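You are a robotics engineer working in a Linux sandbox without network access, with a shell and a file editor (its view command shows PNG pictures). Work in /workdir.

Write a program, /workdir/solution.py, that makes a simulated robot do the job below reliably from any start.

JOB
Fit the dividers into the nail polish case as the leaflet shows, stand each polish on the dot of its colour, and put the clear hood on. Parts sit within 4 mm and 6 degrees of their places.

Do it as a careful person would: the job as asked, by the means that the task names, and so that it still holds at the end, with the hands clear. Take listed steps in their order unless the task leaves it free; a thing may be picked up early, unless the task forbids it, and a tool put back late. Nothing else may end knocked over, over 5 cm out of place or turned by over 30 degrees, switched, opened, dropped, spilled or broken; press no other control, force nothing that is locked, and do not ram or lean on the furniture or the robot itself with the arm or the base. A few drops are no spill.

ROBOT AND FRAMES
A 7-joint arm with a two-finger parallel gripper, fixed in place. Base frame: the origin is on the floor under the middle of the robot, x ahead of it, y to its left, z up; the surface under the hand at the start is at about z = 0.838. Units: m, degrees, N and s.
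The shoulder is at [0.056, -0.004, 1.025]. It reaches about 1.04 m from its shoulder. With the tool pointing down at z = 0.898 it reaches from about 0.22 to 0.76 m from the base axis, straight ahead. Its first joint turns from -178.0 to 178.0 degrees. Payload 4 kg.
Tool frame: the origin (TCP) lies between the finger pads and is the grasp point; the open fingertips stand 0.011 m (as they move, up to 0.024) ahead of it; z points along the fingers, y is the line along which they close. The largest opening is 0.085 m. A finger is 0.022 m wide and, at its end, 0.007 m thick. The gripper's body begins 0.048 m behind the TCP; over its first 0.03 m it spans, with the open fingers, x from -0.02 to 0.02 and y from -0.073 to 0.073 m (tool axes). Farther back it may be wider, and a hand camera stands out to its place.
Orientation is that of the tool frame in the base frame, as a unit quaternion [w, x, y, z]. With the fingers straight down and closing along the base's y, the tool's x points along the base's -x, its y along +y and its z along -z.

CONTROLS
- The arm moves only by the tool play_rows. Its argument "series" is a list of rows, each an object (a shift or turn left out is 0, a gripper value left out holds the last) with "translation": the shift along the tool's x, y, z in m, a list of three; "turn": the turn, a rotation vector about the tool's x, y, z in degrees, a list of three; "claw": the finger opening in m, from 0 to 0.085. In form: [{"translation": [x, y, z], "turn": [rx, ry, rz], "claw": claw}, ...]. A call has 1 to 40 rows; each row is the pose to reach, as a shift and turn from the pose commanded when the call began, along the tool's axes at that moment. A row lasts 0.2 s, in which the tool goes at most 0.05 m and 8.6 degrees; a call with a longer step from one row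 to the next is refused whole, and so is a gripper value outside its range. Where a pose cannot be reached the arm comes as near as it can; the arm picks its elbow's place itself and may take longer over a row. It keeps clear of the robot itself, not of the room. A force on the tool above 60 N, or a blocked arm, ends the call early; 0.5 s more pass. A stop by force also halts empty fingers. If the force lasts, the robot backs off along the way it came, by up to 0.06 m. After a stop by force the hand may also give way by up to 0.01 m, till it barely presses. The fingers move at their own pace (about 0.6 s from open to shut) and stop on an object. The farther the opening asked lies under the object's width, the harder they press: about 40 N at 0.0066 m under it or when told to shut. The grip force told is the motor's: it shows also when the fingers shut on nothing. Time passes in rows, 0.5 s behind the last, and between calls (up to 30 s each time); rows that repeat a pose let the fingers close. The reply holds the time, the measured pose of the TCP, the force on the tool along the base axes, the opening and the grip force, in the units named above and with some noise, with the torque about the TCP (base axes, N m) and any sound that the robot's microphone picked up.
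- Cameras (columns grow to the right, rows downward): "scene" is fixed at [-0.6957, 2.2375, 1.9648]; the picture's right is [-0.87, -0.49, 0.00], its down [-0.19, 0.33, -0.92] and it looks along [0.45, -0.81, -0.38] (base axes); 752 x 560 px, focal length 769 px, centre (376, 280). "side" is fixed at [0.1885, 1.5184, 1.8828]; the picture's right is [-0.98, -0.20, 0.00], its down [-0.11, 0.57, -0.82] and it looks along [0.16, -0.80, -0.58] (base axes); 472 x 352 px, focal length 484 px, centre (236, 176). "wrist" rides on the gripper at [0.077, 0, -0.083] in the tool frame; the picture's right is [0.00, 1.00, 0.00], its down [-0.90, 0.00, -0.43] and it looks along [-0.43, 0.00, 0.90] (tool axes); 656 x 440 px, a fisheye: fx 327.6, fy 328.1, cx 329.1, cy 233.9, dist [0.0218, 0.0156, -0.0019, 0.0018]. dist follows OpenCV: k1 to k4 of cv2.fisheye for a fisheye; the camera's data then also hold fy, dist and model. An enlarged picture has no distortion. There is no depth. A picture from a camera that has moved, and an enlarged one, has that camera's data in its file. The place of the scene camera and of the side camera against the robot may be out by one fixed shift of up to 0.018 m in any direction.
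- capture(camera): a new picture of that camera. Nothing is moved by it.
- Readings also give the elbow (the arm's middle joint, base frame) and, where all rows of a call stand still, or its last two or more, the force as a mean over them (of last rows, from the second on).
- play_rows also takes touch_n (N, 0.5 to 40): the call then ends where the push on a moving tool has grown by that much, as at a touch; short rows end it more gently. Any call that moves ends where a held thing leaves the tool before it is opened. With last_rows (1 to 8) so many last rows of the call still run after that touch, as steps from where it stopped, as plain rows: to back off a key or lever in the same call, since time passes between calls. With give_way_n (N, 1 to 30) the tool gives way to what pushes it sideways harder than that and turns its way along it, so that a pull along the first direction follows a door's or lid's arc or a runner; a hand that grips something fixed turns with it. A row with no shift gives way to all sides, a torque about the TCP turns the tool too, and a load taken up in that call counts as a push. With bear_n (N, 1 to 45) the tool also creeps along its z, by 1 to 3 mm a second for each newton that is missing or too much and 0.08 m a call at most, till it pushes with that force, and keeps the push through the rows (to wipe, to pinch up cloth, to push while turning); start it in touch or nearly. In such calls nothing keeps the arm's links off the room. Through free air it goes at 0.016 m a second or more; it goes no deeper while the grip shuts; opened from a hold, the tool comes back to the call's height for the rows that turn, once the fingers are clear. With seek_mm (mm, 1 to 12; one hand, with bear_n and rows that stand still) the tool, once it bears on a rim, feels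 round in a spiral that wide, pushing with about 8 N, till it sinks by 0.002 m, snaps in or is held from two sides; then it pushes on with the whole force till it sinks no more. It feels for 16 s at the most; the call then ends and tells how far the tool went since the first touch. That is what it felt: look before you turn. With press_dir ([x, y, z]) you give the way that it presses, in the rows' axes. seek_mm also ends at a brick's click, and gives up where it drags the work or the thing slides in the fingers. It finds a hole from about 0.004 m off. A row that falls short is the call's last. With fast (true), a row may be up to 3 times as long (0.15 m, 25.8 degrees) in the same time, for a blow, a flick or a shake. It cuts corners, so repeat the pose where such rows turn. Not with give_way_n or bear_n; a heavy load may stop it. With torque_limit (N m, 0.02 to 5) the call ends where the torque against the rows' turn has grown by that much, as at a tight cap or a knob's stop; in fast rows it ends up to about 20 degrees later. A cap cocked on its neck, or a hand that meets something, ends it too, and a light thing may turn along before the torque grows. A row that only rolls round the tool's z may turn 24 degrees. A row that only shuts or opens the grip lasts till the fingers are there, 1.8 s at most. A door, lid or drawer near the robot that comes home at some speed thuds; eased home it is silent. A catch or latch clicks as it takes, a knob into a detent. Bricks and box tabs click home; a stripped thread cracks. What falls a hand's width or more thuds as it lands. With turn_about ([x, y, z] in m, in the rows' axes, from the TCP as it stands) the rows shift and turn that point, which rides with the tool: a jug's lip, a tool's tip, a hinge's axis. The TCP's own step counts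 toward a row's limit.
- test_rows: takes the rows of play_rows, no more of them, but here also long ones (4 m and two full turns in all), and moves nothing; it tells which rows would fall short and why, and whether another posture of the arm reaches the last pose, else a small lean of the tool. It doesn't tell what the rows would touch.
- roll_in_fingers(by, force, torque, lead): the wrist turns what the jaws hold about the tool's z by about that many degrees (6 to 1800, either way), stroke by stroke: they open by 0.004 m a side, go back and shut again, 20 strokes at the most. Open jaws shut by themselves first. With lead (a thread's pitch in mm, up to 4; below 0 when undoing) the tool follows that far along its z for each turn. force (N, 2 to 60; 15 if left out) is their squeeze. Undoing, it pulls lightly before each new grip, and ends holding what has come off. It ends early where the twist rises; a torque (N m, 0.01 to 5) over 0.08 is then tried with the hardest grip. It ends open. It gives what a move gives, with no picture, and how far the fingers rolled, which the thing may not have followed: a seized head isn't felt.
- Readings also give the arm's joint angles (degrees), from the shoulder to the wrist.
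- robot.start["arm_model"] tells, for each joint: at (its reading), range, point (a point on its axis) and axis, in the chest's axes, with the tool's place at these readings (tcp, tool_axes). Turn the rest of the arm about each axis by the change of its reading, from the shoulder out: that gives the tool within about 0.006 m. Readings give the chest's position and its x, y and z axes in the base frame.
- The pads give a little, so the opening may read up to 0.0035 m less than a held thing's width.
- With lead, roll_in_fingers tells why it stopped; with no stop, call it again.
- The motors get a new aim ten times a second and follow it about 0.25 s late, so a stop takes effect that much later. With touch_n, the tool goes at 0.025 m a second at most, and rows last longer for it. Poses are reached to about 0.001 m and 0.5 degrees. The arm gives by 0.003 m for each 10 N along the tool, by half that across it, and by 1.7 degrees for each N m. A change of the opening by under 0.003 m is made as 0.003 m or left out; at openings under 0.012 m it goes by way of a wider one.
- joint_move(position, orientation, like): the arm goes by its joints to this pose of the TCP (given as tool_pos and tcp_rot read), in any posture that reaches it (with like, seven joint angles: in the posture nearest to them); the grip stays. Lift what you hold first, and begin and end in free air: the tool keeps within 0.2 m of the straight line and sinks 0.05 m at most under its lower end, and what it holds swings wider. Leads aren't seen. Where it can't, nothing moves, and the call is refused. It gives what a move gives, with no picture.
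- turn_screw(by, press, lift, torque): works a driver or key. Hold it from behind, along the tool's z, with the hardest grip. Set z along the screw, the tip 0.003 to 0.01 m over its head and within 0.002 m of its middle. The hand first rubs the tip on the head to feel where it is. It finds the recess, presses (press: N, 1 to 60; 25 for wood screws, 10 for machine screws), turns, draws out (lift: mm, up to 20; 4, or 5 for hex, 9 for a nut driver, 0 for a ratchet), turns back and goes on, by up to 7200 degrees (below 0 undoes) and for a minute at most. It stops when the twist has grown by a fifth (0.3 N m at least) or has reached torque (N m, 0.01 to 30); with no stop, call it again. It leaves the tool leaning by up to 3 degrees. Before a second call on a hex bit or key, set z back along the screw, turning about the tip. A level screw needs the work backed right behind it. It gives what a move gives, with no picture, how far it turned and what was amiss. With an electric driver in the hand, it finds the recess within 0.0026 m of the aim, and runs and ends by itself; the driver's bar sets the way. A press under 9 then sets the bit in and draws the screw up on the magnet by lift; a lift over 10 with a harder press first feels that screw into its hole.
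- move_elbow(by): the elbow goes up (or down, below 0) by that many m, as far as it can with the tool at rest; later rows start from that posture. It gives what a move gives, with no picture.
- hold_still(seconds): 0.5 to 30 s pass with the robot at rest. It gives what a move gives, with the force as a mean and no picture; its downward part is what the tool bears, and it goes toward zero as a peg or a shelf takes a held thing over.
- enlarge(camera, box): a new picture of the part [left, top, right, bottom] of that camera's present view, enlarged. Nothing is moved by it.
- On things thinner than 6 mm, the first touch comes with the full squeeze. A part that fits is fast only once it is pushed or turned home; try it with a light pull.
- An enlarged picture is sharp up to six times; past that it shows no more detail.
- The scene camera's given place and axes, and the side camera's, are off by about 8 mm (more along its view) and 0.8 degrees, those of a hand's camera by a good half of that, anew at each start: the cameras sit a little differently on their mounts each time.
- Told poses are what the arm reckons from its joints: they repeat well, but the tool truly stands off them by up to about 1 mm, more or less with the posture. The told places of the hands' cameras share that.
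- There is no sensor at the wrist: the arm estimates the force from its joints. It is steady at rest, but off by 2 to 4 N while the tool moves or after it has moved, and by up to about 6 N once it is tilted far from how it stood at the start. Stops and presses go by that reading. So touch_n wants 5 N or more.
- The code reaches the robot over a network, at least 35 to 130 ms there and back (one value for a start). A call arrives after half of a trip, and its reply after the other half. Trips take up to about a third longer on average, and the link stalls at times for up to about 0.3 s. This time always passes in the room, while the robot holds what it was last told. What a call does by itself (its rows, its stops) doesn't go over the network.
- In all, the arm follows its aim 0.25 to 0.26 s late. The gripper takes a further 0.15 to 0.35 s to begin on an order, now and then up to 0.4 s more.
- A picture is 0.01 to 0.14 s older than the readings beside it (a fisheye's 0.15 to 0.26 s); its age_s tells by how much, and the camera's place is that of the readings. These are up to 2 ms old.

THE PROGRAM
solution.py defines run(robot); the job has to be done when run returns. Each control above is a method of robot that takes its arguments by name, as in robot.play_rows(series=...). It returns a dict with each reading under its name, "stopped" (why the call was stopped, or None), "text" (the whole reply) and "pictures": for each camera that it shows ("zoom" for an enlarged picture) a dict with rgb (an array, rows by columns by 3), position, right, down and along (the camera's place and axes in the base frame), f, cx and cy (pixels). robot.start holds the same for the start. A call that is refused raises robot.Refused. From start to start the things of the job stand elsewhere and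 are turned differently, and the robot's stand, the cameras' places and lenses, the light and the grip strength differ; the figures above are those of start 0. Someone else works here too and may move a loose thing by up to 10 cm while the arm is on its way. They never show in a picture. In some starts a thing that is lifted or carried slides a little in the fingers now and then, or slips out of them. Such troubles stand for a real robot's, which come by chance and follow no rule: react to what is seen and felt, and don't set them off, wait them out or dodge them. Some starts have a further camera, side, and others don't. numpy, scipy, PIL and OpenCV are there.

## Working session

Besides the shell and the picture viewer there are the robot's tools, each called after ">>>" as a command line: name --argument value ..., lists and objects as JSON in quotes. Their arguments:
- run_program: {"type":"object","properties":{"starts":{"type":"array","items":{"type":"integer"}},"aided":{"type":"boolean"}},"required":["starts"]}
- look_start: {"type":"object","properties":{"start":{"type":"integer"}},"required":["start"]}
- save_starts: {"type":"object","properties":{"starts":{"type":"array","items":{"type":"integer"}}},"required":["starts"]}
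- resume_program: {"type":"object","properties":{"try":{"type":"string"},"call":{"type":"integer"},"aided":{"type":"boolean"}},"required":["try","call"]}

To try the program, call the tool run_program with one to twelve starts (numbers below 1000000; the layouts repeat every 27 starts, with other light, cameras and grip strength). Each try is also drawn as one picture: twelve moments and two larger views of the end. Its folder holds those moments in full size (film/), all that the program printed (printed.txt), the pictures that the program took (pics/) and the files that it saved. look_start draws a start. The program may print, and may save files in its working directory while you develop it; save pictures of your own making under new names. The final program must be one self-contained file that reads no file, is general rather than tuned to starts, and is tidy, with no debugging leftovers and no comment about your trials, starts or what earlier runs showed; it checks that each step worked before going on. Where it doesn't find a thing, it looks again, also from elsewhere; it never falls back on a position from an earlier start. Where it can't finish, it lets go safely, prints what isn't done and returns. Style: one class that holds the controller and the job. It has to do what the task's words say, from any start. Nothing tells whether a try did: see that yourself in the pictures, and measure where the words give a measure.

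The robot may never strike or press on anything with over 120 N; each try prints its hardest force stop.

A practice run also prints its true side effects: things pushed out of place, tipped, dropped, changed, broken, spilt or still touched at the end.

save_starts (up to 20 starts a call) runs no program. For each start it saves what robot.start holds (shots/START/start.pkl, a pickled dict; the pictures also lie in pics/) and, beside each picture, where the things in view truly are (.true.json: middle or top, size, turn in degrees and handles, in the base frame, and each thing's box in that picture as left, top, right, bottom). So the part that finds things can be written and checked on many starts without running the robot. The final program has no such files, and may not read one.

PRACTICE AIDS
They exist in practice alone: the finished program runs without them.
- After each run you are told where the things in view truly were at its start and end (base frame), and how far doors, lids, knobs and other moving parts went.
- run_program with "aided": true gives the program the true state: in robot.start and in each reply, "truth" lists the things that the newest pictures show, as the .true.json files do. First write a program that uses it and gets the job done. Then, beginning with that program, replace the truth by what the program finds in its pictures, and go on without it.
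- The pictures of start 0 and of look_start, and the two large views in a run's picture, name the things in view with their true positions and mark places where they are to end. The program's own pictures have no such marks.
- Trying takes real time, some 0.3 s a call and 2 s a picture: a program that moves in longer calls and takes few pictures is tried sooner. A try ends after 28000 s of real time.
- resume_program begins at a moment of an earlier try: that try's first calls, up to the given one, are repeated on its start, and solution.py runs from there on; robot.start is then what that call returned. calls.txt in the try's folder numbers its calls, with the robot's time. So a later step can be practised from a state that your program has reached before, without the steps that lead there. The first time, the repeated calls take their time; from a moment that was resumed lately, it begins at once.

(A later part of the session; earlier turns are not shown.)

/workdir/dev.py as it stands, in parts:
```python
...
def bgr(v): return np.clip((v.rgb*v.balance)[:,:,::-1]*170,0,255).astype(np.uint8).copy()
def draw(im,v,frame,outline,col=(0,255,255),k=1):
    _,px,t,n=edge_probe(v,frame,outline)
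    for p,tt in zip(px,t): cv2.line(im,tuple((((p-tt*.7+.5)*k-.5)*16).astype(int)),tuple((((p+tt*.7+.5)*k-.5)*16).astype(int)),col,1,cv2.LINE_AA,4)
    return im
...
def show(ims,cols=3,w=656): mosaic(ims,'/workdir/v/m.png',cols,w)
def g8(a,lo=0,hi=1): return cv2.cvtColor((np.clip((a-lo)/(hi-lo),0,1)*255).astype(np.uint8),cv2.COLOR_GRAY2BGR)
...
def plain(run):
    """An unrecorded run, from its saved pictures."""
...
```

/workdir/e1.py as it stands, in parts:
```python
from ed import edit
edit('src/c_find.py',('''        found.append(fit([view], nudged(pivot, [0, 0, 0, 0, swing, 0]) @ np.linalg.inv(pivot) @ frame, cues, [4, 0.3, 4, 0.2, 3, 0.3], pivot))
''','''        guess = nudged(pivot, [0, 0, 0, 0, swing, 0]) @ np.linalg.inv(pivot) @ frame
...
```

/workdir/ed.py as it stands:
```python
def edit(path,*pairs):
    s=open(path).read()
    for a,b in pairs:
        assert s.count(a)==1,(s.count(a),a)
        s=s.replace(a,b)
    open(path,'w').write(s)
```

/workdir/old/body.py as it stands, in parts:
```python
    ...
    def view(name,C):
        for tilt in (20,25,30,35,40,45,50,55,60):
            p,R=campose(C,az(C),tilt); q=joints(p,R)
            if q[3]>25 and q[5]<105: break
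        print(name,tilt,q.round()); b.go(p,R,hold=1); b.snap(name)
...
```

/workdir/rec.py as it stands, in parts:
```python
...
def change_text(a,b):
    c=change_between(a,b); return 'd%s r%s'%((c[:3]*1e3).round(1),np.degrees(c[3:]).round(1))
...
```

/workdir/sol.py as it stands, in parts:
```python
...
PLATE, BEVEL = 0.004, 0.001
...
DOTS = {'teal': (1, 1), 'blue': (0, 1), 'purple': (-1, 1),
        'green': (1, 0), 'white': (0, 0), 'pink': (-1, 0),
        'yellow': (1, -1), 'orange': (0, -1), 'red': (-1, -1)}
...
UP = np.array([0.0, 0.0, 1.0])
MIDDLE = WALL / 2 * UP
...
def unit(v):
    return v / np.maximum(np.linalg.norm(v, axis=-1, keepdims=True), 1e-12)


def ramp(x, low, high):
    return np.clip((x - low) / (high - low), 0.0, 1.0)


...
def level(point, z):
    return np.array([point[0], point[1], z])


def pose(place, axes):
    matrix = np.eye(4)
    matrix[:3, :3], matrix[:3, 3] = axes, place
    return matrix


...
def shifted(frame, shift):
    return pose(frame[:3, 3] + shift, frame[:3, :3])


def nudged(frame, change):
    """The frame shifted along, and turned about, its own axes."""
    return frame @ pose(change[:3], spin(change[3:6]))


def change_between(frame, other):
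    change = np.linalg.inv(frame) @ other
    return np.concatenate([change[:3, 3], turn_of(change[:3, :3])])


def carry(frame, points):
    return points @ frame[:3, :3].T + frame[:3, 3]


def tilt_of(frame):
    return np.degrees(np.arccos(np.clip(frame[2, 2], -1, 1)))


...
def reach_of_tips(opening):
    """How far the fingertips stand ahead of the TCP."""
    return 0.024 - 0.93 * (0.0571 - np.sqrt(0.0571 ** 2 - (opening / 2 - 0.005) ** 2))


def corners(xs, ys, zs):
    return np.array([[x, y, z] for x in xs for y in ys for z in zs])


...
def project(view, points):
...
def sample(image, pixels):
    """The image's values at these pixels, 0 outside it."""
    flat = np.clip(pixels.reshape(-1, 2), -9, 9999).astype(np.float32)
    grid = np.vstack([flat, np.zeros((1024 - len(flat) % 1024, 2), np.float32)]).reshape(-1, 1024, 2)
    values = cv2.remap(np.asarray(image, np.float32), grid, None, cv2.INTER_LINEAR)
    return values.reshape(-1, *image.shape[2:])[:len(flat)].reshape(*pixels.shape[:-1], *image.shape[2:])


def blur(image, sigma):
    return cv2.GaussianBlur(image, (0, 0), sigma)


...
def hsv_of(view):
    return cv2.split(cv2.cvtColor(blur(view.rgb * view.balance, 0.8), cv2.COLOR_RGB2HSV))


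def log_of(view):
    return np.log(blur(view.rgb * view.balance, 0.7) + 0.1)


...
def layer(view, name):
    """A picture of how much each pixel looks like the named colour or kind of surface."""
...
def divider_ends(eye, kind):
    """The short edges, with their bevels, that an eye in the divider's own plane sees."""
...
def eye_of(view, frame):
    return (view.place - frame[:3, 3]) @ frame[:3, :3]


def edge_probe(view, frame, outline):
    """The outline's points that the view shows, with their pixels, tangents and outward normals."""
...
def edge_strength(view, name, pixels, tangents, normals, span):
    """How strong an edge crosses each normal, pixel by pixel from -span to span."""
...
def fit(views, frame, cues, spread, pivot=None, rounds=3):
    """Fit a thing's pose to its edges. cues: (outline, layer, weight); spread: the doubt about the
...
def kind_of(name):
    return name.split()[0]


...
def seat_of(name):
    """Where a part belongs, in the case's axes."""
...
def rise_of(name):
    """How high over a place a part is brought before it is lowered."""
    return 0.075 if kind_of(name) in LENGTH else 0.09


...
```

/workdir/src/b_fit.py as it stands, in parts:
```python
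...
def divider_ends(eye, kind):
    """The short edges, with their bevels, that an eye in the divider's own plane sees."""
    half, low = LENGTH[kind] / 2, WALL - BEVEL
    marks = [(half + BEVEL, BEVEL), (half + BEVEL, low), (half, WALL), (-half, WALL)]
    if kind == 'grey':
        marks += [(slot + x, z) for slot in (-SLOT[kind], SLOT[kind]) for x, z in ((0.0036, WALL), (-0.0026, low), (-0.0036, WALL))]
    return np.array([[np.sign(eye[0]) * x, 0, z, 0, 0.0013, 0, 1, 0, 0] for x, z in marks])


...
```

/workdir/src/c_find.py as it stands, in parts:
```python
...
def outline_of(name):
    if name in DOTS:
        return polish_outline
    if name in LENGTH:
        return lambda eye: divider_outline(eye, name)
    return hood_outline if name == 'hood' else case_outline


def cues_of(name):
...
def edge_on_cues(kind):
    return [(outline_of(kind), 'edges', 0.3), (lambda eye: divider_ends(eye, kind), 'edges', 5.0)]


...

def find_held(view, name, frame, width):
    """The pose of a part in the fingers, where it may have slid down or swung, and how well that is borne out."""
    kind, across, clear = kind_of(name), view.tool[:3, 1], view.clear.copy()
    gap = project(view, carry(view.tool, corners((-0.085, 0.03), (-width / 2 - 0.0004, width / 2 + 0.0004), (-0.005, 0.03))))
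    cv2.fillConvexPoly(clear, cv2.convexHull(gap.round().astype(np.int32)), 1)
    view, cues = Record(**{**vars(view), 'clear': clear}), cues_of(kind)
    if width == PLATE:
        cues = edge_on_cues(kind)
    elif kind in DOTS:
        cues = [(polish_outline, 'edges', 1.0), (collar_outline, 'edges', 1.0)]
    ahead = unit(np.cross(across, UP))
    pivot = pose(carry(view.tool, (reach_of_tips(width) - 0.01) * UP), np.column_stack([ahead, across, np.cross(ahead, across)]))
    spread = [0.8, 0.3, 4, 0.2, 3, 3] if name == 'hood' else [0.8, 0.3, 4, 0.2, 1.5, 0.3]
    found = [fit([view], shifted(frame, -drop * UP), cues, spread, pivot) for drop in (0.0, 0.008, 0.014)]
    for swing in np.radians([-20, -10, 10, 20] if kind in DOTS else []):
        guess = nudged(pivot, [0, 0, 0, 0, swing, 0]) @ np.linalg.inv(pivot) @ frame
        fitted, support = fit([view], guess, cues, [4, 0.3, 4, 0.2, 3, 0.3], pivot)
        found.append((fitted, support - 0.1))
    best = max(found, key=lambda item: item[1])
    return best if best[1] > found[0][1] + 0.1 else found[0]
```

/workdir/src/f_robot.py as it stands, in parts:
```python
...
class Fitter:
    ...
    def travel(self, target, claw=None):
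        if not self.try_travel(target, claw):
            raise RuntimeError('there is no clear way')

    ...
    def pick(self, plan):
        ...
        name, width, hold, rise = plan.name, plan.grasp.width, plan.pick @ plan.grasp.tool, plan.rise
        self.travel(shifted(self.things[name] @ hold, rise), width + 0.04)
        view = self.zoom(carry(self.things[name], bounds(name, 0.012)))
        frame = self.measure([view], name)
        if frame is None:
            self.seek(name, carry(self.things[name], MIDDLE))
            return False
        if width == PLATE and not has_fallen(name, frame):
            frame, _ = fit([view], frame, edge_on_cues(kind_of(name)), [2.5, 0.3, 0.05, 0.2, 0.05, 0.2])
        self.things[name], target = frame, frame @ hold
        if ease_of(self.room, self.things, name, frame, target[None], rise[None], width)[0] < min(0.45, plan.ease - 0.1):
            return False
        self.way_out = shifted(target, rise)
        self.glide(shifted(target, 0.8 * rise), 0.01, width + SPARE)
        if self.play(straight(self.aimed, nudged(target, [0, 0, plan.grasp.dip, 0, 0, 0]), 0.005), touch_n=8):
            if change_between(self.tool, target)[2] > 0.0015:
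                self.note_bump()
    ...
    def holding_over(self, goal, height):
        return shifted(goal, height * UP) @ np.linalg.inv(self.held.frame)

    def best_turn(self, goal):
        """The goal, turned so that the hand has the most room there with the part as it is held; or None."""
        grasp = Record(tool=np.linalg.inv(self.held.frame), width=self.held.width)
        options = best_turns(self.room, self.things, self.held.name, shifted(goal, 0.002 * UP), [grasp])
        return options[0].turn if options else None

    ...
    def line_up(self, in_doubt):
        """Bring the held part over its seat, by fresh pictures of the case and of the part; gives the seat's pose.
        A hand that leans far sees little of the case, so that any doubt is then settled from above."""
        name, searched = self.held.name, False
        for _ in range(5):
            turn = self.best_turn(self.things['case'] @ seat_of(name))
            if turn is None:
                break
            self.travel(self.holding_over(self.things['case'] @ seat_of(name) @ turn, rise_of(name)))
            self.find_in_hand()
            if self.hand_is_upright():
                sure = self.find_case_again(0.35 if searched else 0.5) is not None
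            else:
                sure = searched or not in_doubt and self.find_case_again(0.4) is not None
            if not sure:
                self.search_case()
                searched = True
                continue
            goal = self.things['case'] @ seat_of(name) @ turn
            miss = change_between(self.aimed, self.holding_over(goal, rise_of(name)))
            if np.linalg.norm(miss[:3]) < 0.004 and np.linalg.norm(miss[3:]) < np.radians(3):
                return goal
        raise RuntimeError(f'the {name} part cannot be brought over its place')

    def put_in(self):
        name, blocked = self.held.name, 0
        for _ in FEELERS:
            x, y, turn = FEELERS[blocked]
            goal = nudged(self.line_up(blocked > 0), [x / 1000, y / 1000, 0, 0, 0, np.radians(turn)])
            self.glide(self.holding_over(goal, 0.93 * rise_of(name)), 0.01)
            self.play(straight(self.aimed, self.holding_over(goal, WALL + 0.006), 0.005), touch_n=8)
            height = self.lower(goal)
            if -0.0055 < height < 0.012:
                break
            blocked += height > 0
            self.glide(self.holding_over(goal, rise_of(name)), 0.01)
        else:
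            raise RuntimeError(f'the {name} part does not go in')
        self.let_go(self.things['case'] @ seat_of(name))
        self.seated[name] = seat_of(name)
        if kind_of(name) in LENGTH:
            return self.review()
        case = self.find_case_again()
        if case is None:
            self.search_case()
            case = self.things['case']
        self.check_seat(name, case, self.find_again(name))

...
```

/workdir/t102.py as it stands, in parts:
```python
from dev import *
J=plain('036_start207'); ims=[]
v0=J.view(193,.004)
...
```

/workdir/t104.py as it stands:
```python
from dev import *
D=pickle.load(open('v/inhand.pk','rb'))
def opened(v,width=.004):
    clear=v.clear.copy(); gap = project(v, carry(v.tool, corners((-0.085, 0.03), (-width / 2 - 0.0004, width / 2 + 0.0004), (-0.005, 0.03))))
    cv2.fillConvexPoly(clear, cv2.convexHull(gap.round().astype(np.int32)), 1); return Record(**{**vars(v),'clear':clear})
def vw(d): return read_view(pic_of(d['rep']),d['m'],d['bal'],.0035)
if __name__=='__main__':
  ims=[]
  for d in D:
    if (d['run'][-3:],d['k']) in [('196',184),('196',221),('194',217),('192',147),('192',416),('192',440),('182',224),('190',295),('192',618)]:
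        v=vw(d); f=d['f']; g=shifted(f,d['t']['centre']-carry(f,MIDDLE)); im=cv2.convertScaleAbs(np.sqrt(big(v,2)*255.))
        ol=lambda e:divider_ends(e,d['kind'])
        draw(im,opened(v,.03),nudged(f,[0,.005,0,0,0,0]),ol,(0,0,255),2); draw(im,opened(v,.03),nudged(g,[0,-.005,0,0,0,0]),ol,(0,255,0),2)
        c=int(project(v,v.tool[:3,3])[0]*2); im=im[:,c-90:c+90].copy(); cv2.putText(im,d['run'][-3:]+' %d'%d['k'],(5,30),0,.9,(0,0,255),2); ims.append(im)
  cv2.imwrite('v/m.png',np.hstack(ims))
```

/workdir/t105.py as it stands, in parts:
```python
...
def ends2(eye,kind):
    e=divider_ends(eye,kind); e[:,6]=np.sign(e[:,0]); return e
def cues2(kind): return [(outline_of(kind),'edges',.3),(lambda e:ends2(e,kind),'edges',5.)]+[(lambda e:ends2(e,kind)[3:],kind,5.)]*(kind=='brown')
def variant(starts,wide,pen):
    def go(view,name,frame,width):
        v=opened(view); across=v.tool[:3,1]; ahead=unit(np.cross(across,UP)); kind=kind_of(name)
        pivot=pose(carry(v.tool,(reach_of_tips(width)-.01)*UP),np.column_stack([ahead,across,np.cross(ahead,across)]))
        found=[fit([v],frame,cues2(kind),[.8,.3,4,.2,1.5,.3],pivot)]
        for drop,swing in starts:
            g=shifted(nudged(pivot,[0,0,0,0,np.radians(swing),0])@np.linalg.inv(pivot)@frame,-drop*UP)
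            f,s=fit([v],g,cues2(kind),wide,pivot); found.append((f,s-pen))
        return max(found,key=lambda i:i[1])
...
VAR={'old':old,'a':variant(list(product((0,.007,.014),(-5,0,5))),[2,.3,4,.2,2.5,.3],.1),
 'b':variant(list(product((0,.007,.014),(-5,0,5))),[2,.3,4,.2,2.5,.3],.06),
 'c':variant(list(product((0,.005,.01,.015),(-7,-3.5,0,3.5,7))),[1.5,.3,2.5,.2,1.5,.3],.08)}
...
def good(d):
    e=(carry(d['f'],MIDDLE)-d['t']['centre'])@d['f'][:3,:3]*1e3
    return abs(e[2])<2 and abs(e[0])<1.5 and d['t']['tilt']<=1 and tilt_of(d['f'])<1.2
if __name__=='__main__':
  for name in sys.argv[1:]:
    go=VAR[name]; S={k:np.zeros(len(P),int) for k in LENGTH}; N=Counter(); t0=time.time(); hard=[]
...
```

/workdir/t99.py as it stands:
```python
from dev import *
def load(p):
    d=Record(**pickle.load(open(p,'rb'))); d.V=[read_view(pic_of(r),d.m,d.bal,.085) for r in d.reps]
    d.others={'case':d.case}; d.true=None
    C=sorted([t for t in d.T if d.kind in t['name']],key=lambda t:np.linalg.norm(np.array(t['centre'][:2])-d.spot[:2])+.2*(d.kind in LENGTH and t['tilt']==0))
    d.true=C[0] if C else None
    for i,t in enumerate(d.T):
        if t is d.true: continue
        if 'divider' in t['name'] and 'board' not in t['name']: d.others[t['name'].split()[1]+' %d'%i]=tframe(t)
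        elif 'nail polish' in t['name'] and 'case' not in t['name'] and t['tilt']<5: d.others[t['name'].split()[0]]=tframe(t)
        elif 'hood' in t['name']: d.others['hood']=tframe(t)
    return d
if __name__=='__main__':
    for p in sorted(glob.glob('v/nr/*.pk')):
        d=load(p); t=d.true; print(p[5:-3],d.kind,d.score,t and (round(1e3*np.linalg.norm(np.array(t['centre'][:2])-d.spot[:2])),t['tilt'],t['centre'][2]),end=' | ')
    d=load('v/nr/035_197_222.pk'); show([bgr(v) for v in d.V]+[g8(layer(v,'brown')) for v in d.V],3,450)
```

```bash
cd /workdir && cat > t106.py <<'E'
from t105 import *
import t105
def exh(pen,soft=.1,two=True):
    def go(view,name,frame,width):
        v=opened(view); across=v.tool[:3,1]; ahead=unit(np.cross(across,UP)); kind=kind_of(name); cues=cues2(kind)
        pivot=pose(carry(v.tool,(reach_of_tips(width)-.01)*UP),np.column_stack([ahead,across,np.cross(ahead,across)]))
        frame,_=fit([v],frame,cues[:1],[.01,.3,.01,.2,.01,.3],pivot)
        x,z,a=corners(np.arange(-20,21)*.00025,np.arange(-36,7)*.0005,np.radians(np.arange(-20,21)*.5)).T
        z=z*np.sign(pivot[2,2])
        merit=-pen*np.log1p((x/.0008)**2+(z/.003)**2+(a/.02)**2)
        for outline,nm,w in cues[1:]:
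            pts,px,tg,nr=edge_probe(v,frame,outline) if 0 else (None,)*4
            E=outline(eye_of(v,frame)); L=carry(np.linalg.inv(pivot)@frame,E[:,:3])
            px,ah,out=project(v,carry(frame,np.stack([E[:,:3],E[:,:3]+E[:,3:6],E[:,:3]+.001*E[:,6:]]))); nr=unit(out-px)
            st=edge_strength(v,nm,px,ah-px,nr,120)
            M=np.stack([x[:,None]+np.cos(a)[:,None]*L[:,0]+np.sin(a)[:,None]*L[:,2],0*x[:,None]+L[:,1],z[:,None]-np.sin(a)[:,None]*L[:,0]+np.cos(a)[:,None]*L[:,2]],-1)
            q=project(v,carry(pivot,M)); at=np.clip(np.round(np.sum((q-px)*nr,-1)).astype(int)+120,0,240)
            s=st[np.arange(len(E)),at]; merit=merit+np.where(sample(v.clear,q)>.99,s/(s+soft),.4).sum(1)
        k=np.argmax(merit); g=nudged(pivot,[x[k],0,z[k],0,a[k],0])@np.linalg.inv(pivot)@frame
        return fit([v],g,cues,[.4,.3,1,.2,.5,.3],pivot)
    return go
VAR.update(e1=exh(.1),e2=exh(.2),e3=exh(.1,.05),e4=exh(.05,.15),d=None)
exec(open('t105.py').read().split("if __name__=='__main__':\n")[1].replace('\n  ','\n')[2:])
E
export OMP_NUM_THREADS=1; (timeout 570 python3 t106.py e1 e3 &  timeout 570 python3 t106.py e2 e4; wait)
```

```text
e2 {'grey': 14, 'brown': 30} {'grey': array([13, 11,  5,  8,  6,  8,  3, 13]), 'brown': array([29, 29, 28, 28, 29, 28, 29, 27])} hard +-+---++++++-++-----+----+----++ 45
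e1 {'grey': 14, 'brown': 30} {'grey': array([12,  7,  4,  6,  6,  8,  3, 13]), 'brown': array([29, 29, 27, 28, 29, 28, 29, 27])} hard +-+---+++++++-+++++-+----+----++ 45
e3 {'grey': 14, 'brown': 30} {'grey': array([10,  4,  4,  7,  6,  9,  4, 11]), 'brown': array([29, 29, 28, 28, 29, 28, 29, 27])} hard +-+---+++++++++++++-+----+----++ 47
e4 {'grey': 14, 'brown': 30} {'grey': array([10,  7,  4,  5,  5,  7,  4, 13]), 'brown': array([29, 28, 22, 28, 29, 28, 29, 27])} hard +-+---+++++++-+++++-+-+--+----++ 48
```

```bash
cd /workdir && sed -i '$d' t106.py && cat >> t106.py <<'E'
if __name__=='__main__': exec(open('t105.py').read().split("if __name__=='__main__':\n")[1].replace('\n  ','\n')[2:])
E
cat > t107.py <<'E'
from t106 import *
go=VAR['e1']; ims=[]
for d in [d for d in D if good(d) and d['kind']=='grey'][::3]:
    v=vw(d); f=d['f']; o=[]
    for x,z,a in ((0,0,0),(0,9,0),(3,0,0)):
        pv=pose(.024*UP,np.eye(3)); prior=nudged(f@pv,[x/1e3,0,z/1e3,0,np.radians(a),0])@np.linalg.inv(pv)
        g,s=go(v,'grey',prior,.004); c=change_between(f,g); o.append('%.1f %.1f %.1f s%.2f'%(c[0]*1e3,c[2]*1e3,np.degrees(c[4]),s))
    print(d['run'],d['k'],d['s'],' | '.join(o))
    im=cv2.convertScaleAbs(np.sqrt(big(v,2)*255.)); ol=lambda e:divider_ends(e,'grey')
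    draw(im,opened(v,.03),nudged(f,[0,.003,0,0,0,0]),ol,(0,0,255),2); draw(im,opened(v,.03),nudged(g,[0,-.003,0,0,0,0]),ol,(0,255,0),2)
    c=int(project(v,v.tool[:3,3])[0]*2); ims.append(im[:,c-80:c+80])
cv2.imwrite('v/m.png',np.hstack(ims))
E
python3 t107.py
```

```text
034_start111 138 0.8051 -0.0 -0.1 0.0 s0.81 | -0.0 -0.1 0.0 s0.81 | 3.1 2.8 -1.3 s0.78
034_start182 172 0.7349 -0.0 0.0 -0.0 s0.72 | 2.9 2.7 -1.3 s0.78 | 2.9 2.5 -0.9 s0.75
034_start191 129 0.7858 -0.0 0.0 -0.0 s0.78 | 2.6 2.1 -1.5 s0.70 | 0.0 0.1 -0.2 s0.78
034_start193 194 0.9101 0.0 -0.0 -0.0 s0.91 | 0.0 -0.0 -0.0 s0.91 | 3.7 3.1 -1.5 s0.77
034_start195 147 0.7114 0.0 0.0 -0.0 s0.72 | 2.3 2.0 -1.0 s0.77 | 2.5 2.1 -1.5 s0.73
035_start182 118 0.7884 -0.1 -0.1 0.0 s0.79 | 3.0 2.7 -1.3 s0.78 | 3.2 2.9 -1.3 s0.79
035_start196 163 0.8829 3.4 2.9 -2.0 s0.78 | 3.4 2.9 -2.0 s0.77 | 3.4 2.9 -2.0 s0.78
035_start198 74 0.5696 0.9 0.7 -1.5 s0.77 | 1.1 0.9 -1.6 s0.76 | 0.8 0.6 -1.6 s0.76
035_start199 229 0.8464 -0.0 -0.0 0.1 s0.90 | 0.0 0.0 0.1 s0.91 | -0.0 -0.0 0.1 s0.90
035_start200 91 0.9077 -0.2 -0.2 0.0 s0.92 | 3.9 3.5 -1.8 s0.84 | 3.5 3.0 -1.3 s0.87
```

View /workdir/v/m.png

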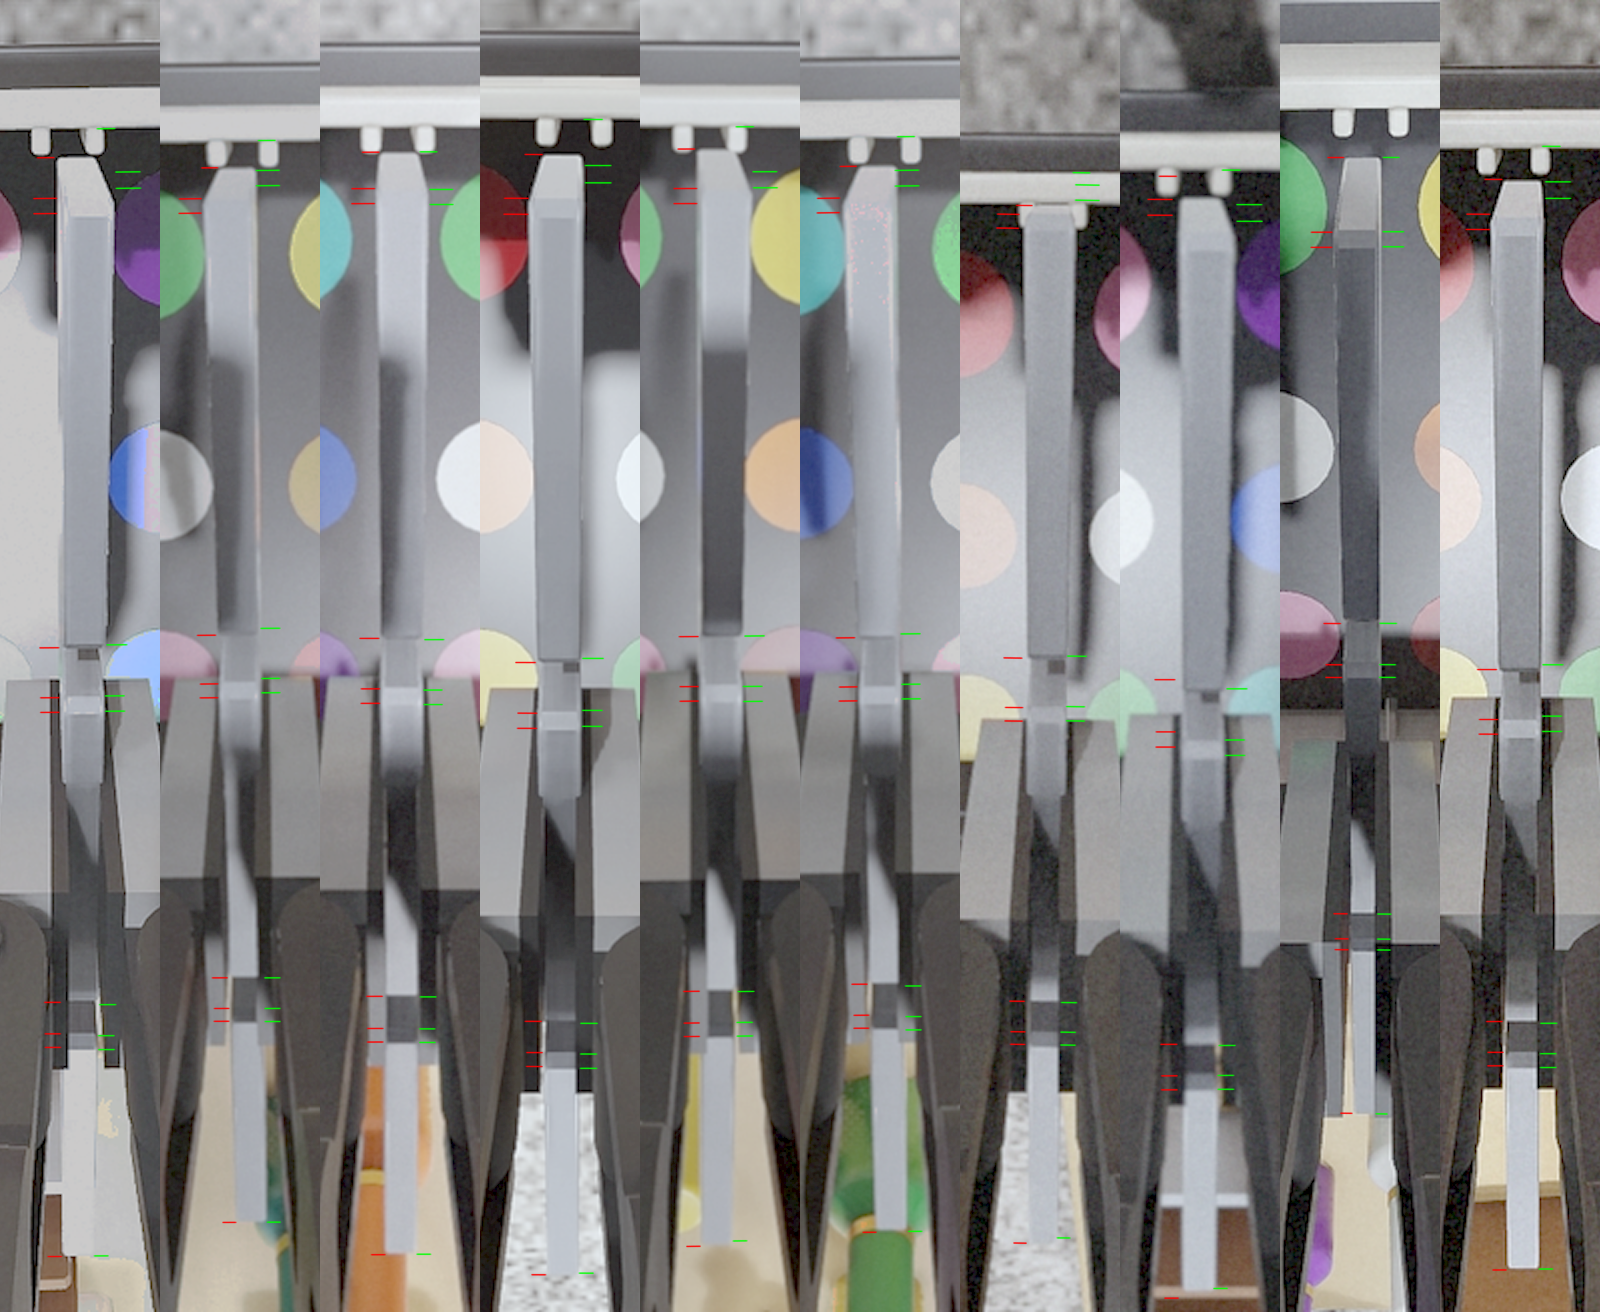

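```bash
cd /workdir && python3 - <<'E'
from ed import edit
edit('t105.py',("+[(lambda e:ends2(e,kind)[3:],kind,5.)]*(kind=='brown')","+[(lambda e:ends2(e,kind)[3:],kind,5.) if kind=='brown' else (lambda e:ends2(e,kind)[:1],'light',5.)]"),
("for drop,swing in starts:","for drop,swing,*x in starts:"),("nudged(pivot,[0,0,0,0,np.radians(swing),0])","nudged(pivot,[sum(x),0,0,0,np.radians(swing),0])"))
edit('t106.py',("d=None","d=variant(list(product((0,.007,.014),(-5,0,5),(-.002,.002))),[1.5,.3,4,.2,2.5,.3],.06)"))
E
export OMP_NUM_THREADS=1; (timeout 570 python3 t106.py e1 e3 b &  timeout 570 python3 t106.py e2 e4 d; wait)
```

```text
e2 {'grey': 14, 'brown': 30} {'grey': array([12, 11, 10, 10, 11,  9, 11, 12]), 'brown': array([29, 29, 28, 28, 29, 28, 29, 27])} hard +-+---++++++-++-----+-++++----++ 44
e1 {'grey': 14, 'brown': 30} {'grey': array([11, 11, 10,  9, 10,  9, 10, 12]), 'brown': array([29, 29, 27, 28, 29, 28, 29, 27])} hard +-+---+++++++-+++++-+-++++----++ 44
e3 {'grey': 14, 'brown': 30} {'grey': array([11, 11, 10, 11, 11, 11, 11, 12]), 'brown': array([29, 29, 28, 28, 29, 28, 29, 27])} hard +-+---+++++++++++++-+-++++----++ 43
e4 {'grey': 14, 'brown': 30} {'grey': array([10, 10,  9,  9, 10,  9, 10, 12]), 'brown': array([29, 28, 22, 28, 29, 28, 29, 27])} hard +-+---+++++++-+++++-+-++++----++ 45
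b {'grey': 14, 'brown': 30} {'grey': array([13, 13, 13, 11, 12, 11,  7, 13]), 'brown': array([30, 30, 27, 25, 23, 26, 23, 21])} hard +-+---+++-++-++++++++---++----++ 64
d {'grey': 14, 'brown': 30} {'grey': array([13, 13, 11,  9, 10, 10,  8, 12]), 'brown': array([30, 30, 28, 24, 24, 22, 23, 28])} hard +-+---+++-++-++-+++++-+-++----++ 118
```

```bash
cd /workdir && cat > t108.py <<'E'
from t106 import *
go=VAR['e3']; ims=[]
for d in D:
    v=vw(d); f=d['f']; g,s=go(v,d['kind'],f,.004); c=change_between(f,g)
    e0=(carry(f,MIDDLE)-d['t']['centre'])@g[:3,:3]*1e3; e=(carry(g,MIDDLE)-d['t']['centre'])@g[:3,:3]*1e3
    if not(abs(e[0])<1.6 and abs(e[2])<2.6 and abs(tilt_of(g)-d['t']['tilt'])<2) or good(d) and not (abs(c[0])<.0008 and abs(c[2])<.0025 and abs(c[4])<np.radians(1.5)):
        print(d['run'],d['k'],d['kind'],d['s'],round(s,2),'old',e0.round(1),round(tilt_of(f),1),'new',e.round(1),round(tilt_of(g),1),'true',d['t']['tilt'])
        im=cv2.convertScaleAbs(np.sqrt(big(v,2)*255.)); ol=lambda e:divider_ends(e,d['kind'])
        draw(im,opened(v,.03),nudged(f,[0,.003,0,0,0,0]),ol,(0,0,255),2); draw(im,opened(v,.03),nudged(g,[0,-.003,0,0,0,0]),ol,(0,255,0),2)
        c=int(project(v,v.tool[:3,3])[0]*2); ims.append(im[:,c-70:c+70])
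cv2.imwrite('v/m.png',np.hstack(ims[:14]))
E
python3 t108.py
```

```text
034_start190 295 brown 0.788 0.82 old [-0.4  0.8 -1.1] 0.9 new [-0.4  1.  -1. ] 1.0 true 3
034_start192 147 grey 0.3768 0.52 old [-6.2 -0.1 -3.6] 0.4 new [-1.2 -0.1 -3.7] 9.6 true 7
034_start192 154 grey 0.4694 0.49 old [-4.8  0.3 -4.2] 0.1 new [ 0.2  0.3 -4.6] 8.4 true 12
034_start192 161 grey 0.3197 0.44 old [-4.9 -0.2 -4.8] 2.3 new [ 0.9 -0.3 -2.9] 7.3 true 12
034_start192 487 brown 0.5122 0.77 old [ 1.2 -0.3  3.8] 0.5 new [-0.7 -0.6 -2.6] 6.6 true 5
034_start192 718 brown 0.7868 0.88 old [-1.7 -0.7 -0.5] 0.3 new [-1.6 -1.  -0.5] 0.3 true 0
035_start196 76 grey 0.825 0.9 old [-0.5 -0.   0.8] 0.4 new [ 0.2 -0.1  1.6] 1.3 true 0
035_start196 163 grey 0.8829 0.79 old [-1.3 -0.3 -0.8] 0.0 new [ 1.6 -0.5  2. ] 2.0 true 0
035_start196 221 brown 0.7298 0.87 old [ 0.5 -0.8 -9.4] 0.7 new [-1.  -0.9 -8. ] 6.7 true 0
035_start196 228 brown 0.7299 0.87 old [-0.1 -0.5 -7.2] 0.1 new [-1.  -0.5 -4.8] 3.0 true 1
035_start196 235 brown 0.7254 0.85 old [-0.5 -0.5 -7. ] 0.2 new [-1.5 -0.6 -4.6] 2.4 true 1
035_start196 242 brown 0.7709 0.88 old [-0.9 -0.5 -6.1] 0.6 new [-1.6 -0.5 -4.7] 2.7 true 0
035_start197 462 brown 0.7684 0.87 old [ 0.1 -0.3  0.3] 0.4 new [-0.7 -0.4 -1.1] 0.8 true 1
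035_start198 74 grey 0.5696 0.78 old [1.4 0.4 0.5] 0.1 new [-0.8  0.1 -1.2] 0.1 true 0
035_start198 173 grey 0.7375 0.76 old [ 0.2 -0.3  0. ] 0.1 new [-0.9 -0.6 -0.7] 0.5 true 0
035_start201 86 grey 0.7247 0.63 old [ 0.1  0.3 -1. ] 0.4 new [0.9 0.4 0.2] 4.0 true 0
035_start201 107 grey 0.7288 0.78 old [ 0.5 -0.1 -0.6] 0.5 new [ 2.5 -0.   1.7] 3.1 true 0
```

View /workdir/v/m.png

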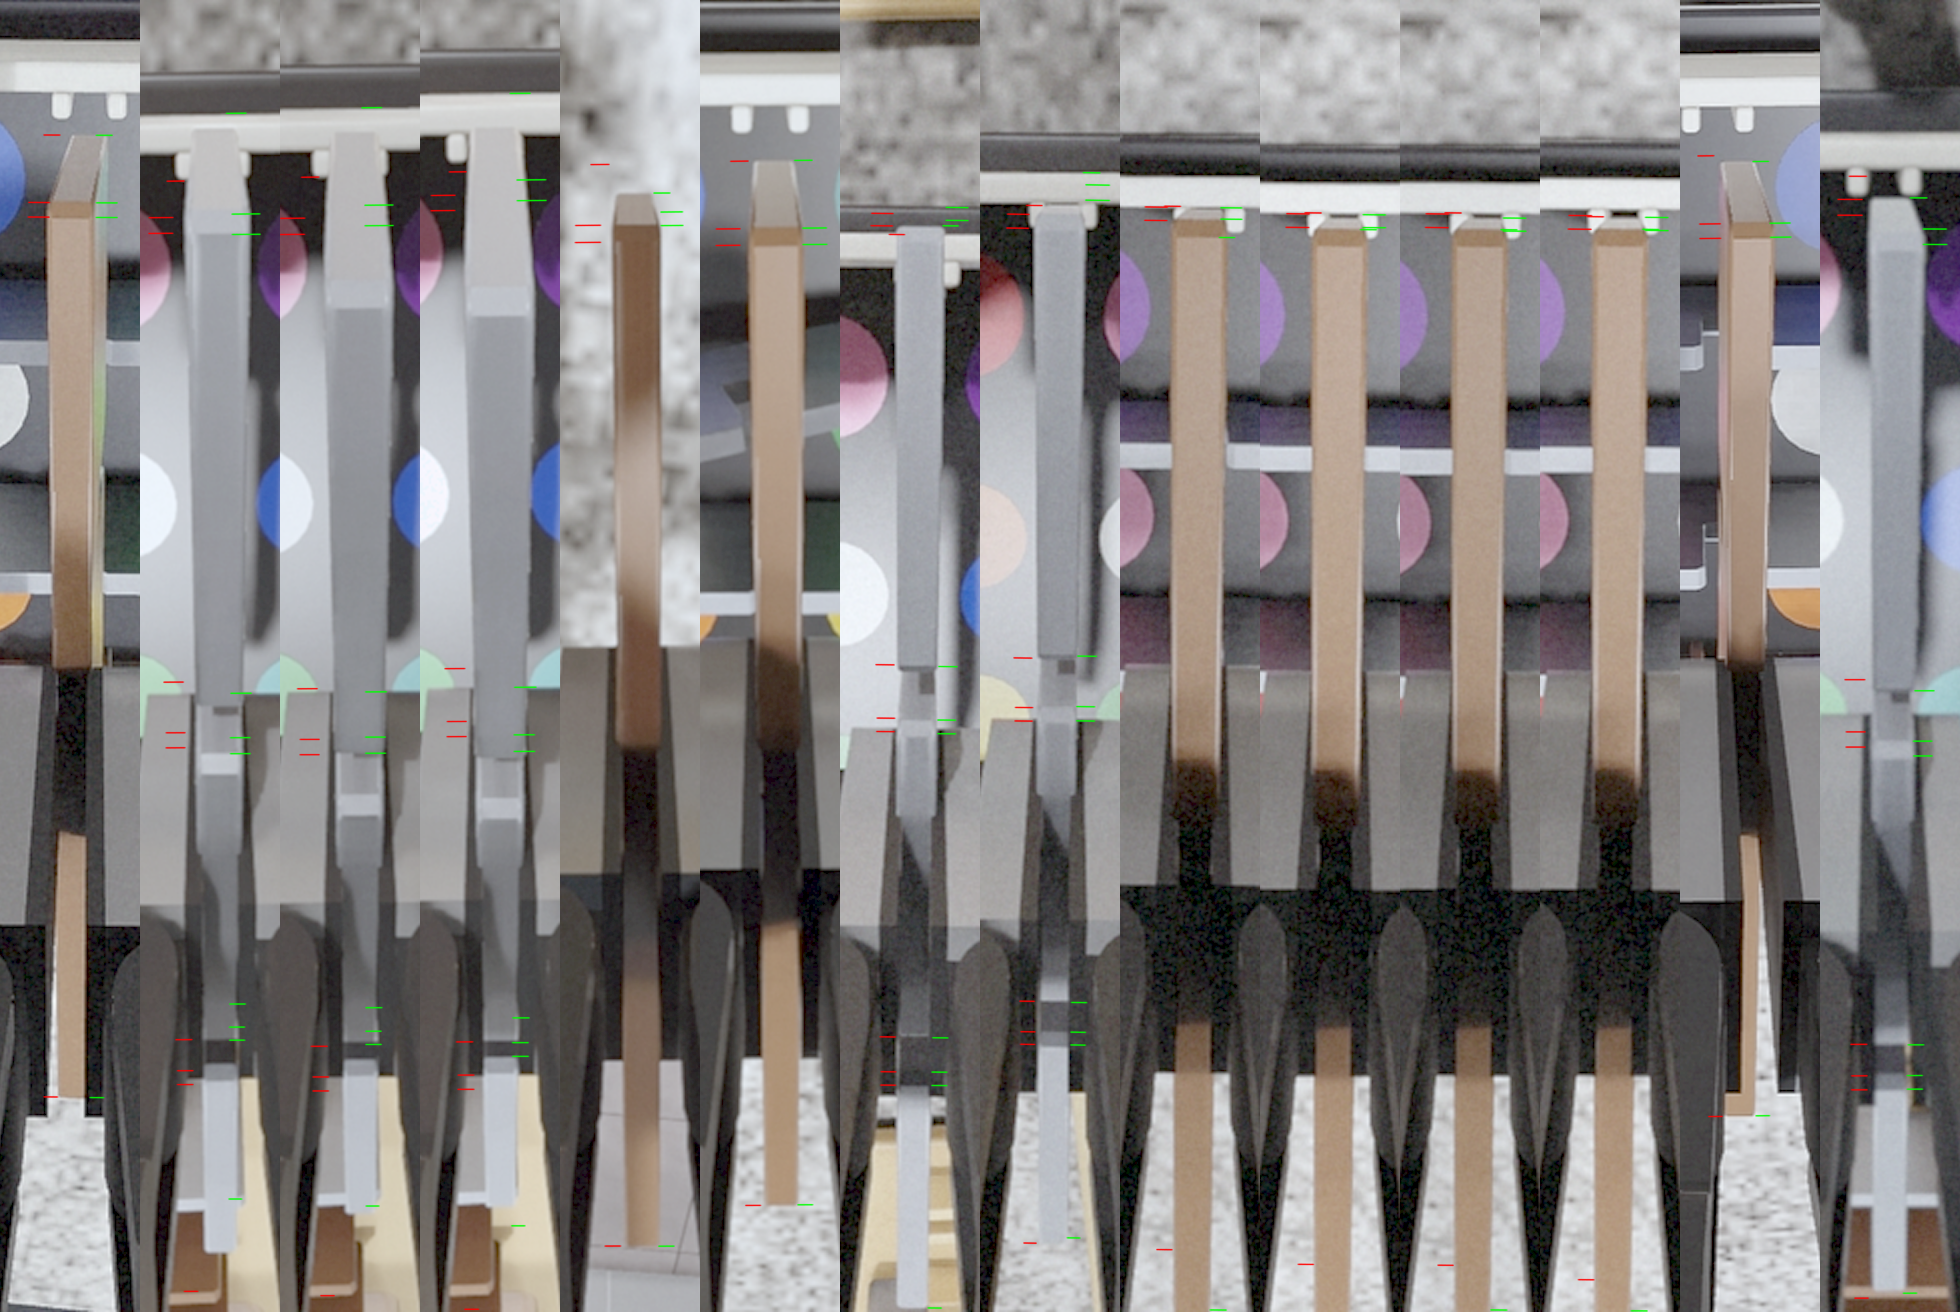

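```bash
cd /workdir && python3 - <<'E'
from ed import edit
edit('src/b_fit.py',
("    return np.array([[np.sign(eye[0]) * x, 0, z, 0, 0.0013, 0, 1, 0, 0] for x, z in marks])",
 "    return np.array([[np.sign(eye[0]) * x, 0, z, 0, 0.0013, 0, np.sign(eye[0] * x), 0, 0] for x, z in marks])"))
edit('src/c_find.py',
("""    return [(outline_of(kind), 'edges', 0.3), (lambda eye: divider_ends(eye, kind), 'edges', 5.0)]
""","""    \"\"\"Cues to a divider that is seen edge-on. A brown one's far end shows by its colour, a grey one's near end by its lightness.\"\"\"
    end, name = (3, 'brown') if kind == 'brown' else (0, 'light')
    return [(outline_of(kind), 'edges', 0.3), (lambda eye: divider_ends(eye, kind), 'edges', 5.0),
            (lambda eye: divider_ends(eye, kind)[[end]], name, 5.0)]
"""),
("""def find_held(view, name, frame, width):""","""def slid_divider(view, kind, frame, pivot):
    \"\"\"Of all poses that a divider can take by sliding and swinging between the pads, the one whose short edges fit best.\"\"\"
    sides, *ends = edge_on_cues(kind)
    frame, _ = fit([view], frame, [sides], [0.01, 0.3, 0.01, 0.2, 0.01, 0.3], pivot)
    x, z, swing = corners(np.arange(-28, 29) * 0.00025, np.arange(-36, 21) * 0.0005, np.radians(np.arange(-28, 29) * 0.5)).T
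    merit = -0.12 * np.log1p((x / 0.0008) ** 2 + (z / 0.003) ** 2 + (swing / 0.02) ** 2)
    places, turns = carry(pivot, np.column_stack([x, 0 * x, z])), Rotation.from_rotvec(np.outer(swing, pivot[:3, 1]))
    for outline, name, _ in ends:
        for point, tangent, out in outline(eye_of(view, frame)).reshape(-1, 3, 1, 3):
            pixel, ahead, outside = project(view, carry(frame, np.stack([point, point + tangent, point + 0.001 * out])))
            normal = unit(outside - pixel)
            strength = edge_strength(view, name, pixel, ahead - pixel, normal, 120)[0]
            pixels = project(view, places + turns.apply(carry(frame, point[0]) - pivot[:3, 3]))
            borne = np.interp((pixels - pixel) @ normal[0], np.arange(-120, 121), strength / (strength + 0.05))
            merit += np.where(sample(view.clear, pixels) > 0.99, borne, 0.4)
    k = np.argmax(merit)
    return nudged(pivot, [x[k], 0, z[k], 0, swing[k], 0]) @ np.linalg.inv(pivot) @ frame


def find_held(view, name, frame, width):"""),
("""    view, cues = Record(**{**vars(view), 'clear': clear}), cues_of(kind)
    if width == PLATE:
        cues = edge_on_cues(kind)
    elif kind in DOTS:
        cues = [(polish_outline, 'edges', 1.0), (collar_outline, 'edges', 1.0)]
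    ahead = unit(np.cross(across, UP))
    pivot = pose(carry(view.tool, (reach_of_tips(width) - 0.01) * UP), np.column_stack([ahead, across, np.cross(ahead, across)]))
""","""    view, ahead = Record(**{**vars(view), 'clear': clear}), unit(np.cross(across, UP))
    pivot = pose(carry(view.tool, (reach_of_tips(width) - 0.01) * UP), np.column_stack([ahead, across, np.cross(ahead, across)]))
    if width == PLATE:
        return fit([view], slid_divider(view, kind, frame, pivot), edge_on_cues(kind), [0.4, 0.3, 1, 0.2, 0.5, 0.3], pivot)
    cues = [(polish_outline, 'edges', 1.0), (collar_outline, 'edges', 1.0)] if kind in DOTS else cues_of(kind)
"""))
edit('src/f_robot.py',
("frame, _ = fit([view], frame, edge_on_cues(kind_of(name)), [2.5","frame, _ = fit([view], frame, edge_on_cues(kind_of(name))[:2], [2.5"),
("""    def best_turn(self, goal):""","""    def looking_at(self, goal):
        \"\"\"Where the hand waits over a goal: with a divider a little back, so that its end shows against the dark floor.\"\"\"
        tool = self.holding_over(goal, rise_of(self.held.name))
        return shifted(tool, -0.012 * level(tool[:3, 0], 0.0) * (self.held.width == PLATE))

    def best_turn(self, goal):"""),
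("self.travel(self.holding_over(self.things['case'] @ seat_of(name) @ turn, rise_of(name)))","self.travel(self.looking_at(self.things['case'] @ seat_of(name) @ turn))"),
("miss = change_between(self.aimed, self.holding_over(goal, rise_of(name)))","miss = change_between(self.aimed, self.looking_at(goal))"),
("""            blocked += height > 0
""","""            blocked += height > 0
            self.held.frame = np.linalg.inv(self.tool) @ shifted(self.tool @ self.held.frame, max(-height, 0.0) * UP)
"""))
E
cat > t109.py <<'E'
from t105 import *
for d in D:
    v=vw(d); f=d['f']; t0=time.time(); g,s=find_held(v,d['kind'],f,.004); c=change_between(f,g)
    e0=(carry(f,MIDDLE)-d['t']['centre'])@g[:3,:3]*1e3; e=(carry(g,MIDDLE)-d['t']['centre'])@g[:3,:3]*1e3
    if not(abs(e[0])<1.6 and abs(e[2])<2.6 and abs(tilt_of(g)-d['t']['tilt'])<2):
        print(d['run'],d['k'],d['kind'],d['s'],round(s,2),'old',e0.round(1),round(tilt_of(f),1),'new',e.round(1),round(tilt_of(g),1),'true',d['t']['tilt'],round(time.time()-t0,1))
J=plain('036_start207'); H=np.linalg.inv(J.view(193,.004).tool)@shifted(J.case@seat_of('grey 2'),.075*UP)
for n in (193,197,204,256,336):
    v=J.view(n,.004); g,s=find_held(v,'grey',v.tool@H,.004); print(n,round(s,2),change_text(v.tool@H,g))
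E
python3 t109.py
```

```text
034_start190 295 brown 0.788 0.82 old [-0.4  0.8 -1.1] 0.9 new [-0.4  1.  -1. ] 1.0 true 3 0.2
034_start192 161 grey 0.3197 0.53 old [-4.1 -0.2 -5.5] 2.3 new [ 3.  -0.3 -3.6] 1.3 true 12 0.3
034_start192 426 brown 0.4863 0.61 old [ 2.9 -0.5 10.6] 0.9 new [ 8.5 -0.5  8.3] 8.7 true 2 0.2
034_start192 440 brown 0.6027 0.68 old [ 3.6 -0.5 11.6] 1.1 new [ 7.5 -0.6  7.8] 7.4 true 1 0.2
034_start192 487 brown 0.5122 0.77 old [ 1.2 -0.3  3.8] 0.5 new [-0.7 -0.6 -2.6] 6.6 true 5 0.2
034_start192 718 brown 0.7868 0.88 old [-1.7 -0.7 -0.5] 0.3 new [-1.6 -1.  -0.5] 0.3 true 0 0.2
035_start196 221 brown 0.7298 0.83 old [ 0.3 -0.8 -9.4] 0.7 new [ 4.2 -0.9 -2.5] 5.1 true 0 0.2
035_start196 242 brown 0.7709 0.88 old [-1.1 -0.5 -6. ] 0.6 new [-1.1 -0.5 -2.6] 0.6 true 0 0.2
035_start201 86 grey 0.7247 0.65 old [ 0.2  0.3 -1. ] 0.4 new [1.9 0.4 0.9] 1.3 true 0 0.3
035_start201 107 grey 0.7288 0.76 old [ 0.5 -0.1 -0.6] 0.5 new [ 2.4 -0.   1.6] 3.4 true 0 0.3
193 0.73 d[ 1.1 -0.1 -1.7] r[-0.  -3.9  0.1]
197 0.73 d[ 4.4 -0.2  1.3] r[-0.  -5.7 -0. ]
204 0.72 d[ 4.8 -0.2  1.7] r[-0.  -6.1  0. ]
256 0.78 d[ 1.1 -0.2 -1.8] r[-0.  -3.6  0. ]
336 0.71 d[-0.5 -0.2 -0.8] r[0.  0.2 0.1]
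```

```bash
cd /workdir && sed -i 's/shifted(tool, -0.012 \* level(tool\[:3, 0\], 0.0)/shifted(tool, -0.016 * level(tool[:3, 0], 0.0)/' src/f_robot.py && cat > t110.py <<'E'
from t99 import *
J=plain('036_start204'); V=[J.view(n) for n in (253,256,258)]+load('v/nr/035_197_222.pk').V
def tan(v):
    L=blur(log_of(v),1.5); rg=L@np.float32([1,-1,0]); gb=L@np.float32([0,1,-1])
    return np.maximum(layer(v,'brown'),0.7*ramp(rg,.015,.04)*ramp(gb-rg,0.0,-.02)*ramp(gb+.5*rg,-.01,.01)*ramp(hsv_of(v)[1],.35,.3)*(1-layer(v,'ground')))
show([bgr(v) for v in V]+[g8(layer(v,'brown')) for v in V]+[g8(tan(v)) for v in V],6,300)
E
python3 t110.py
```

```text
(no output)
```

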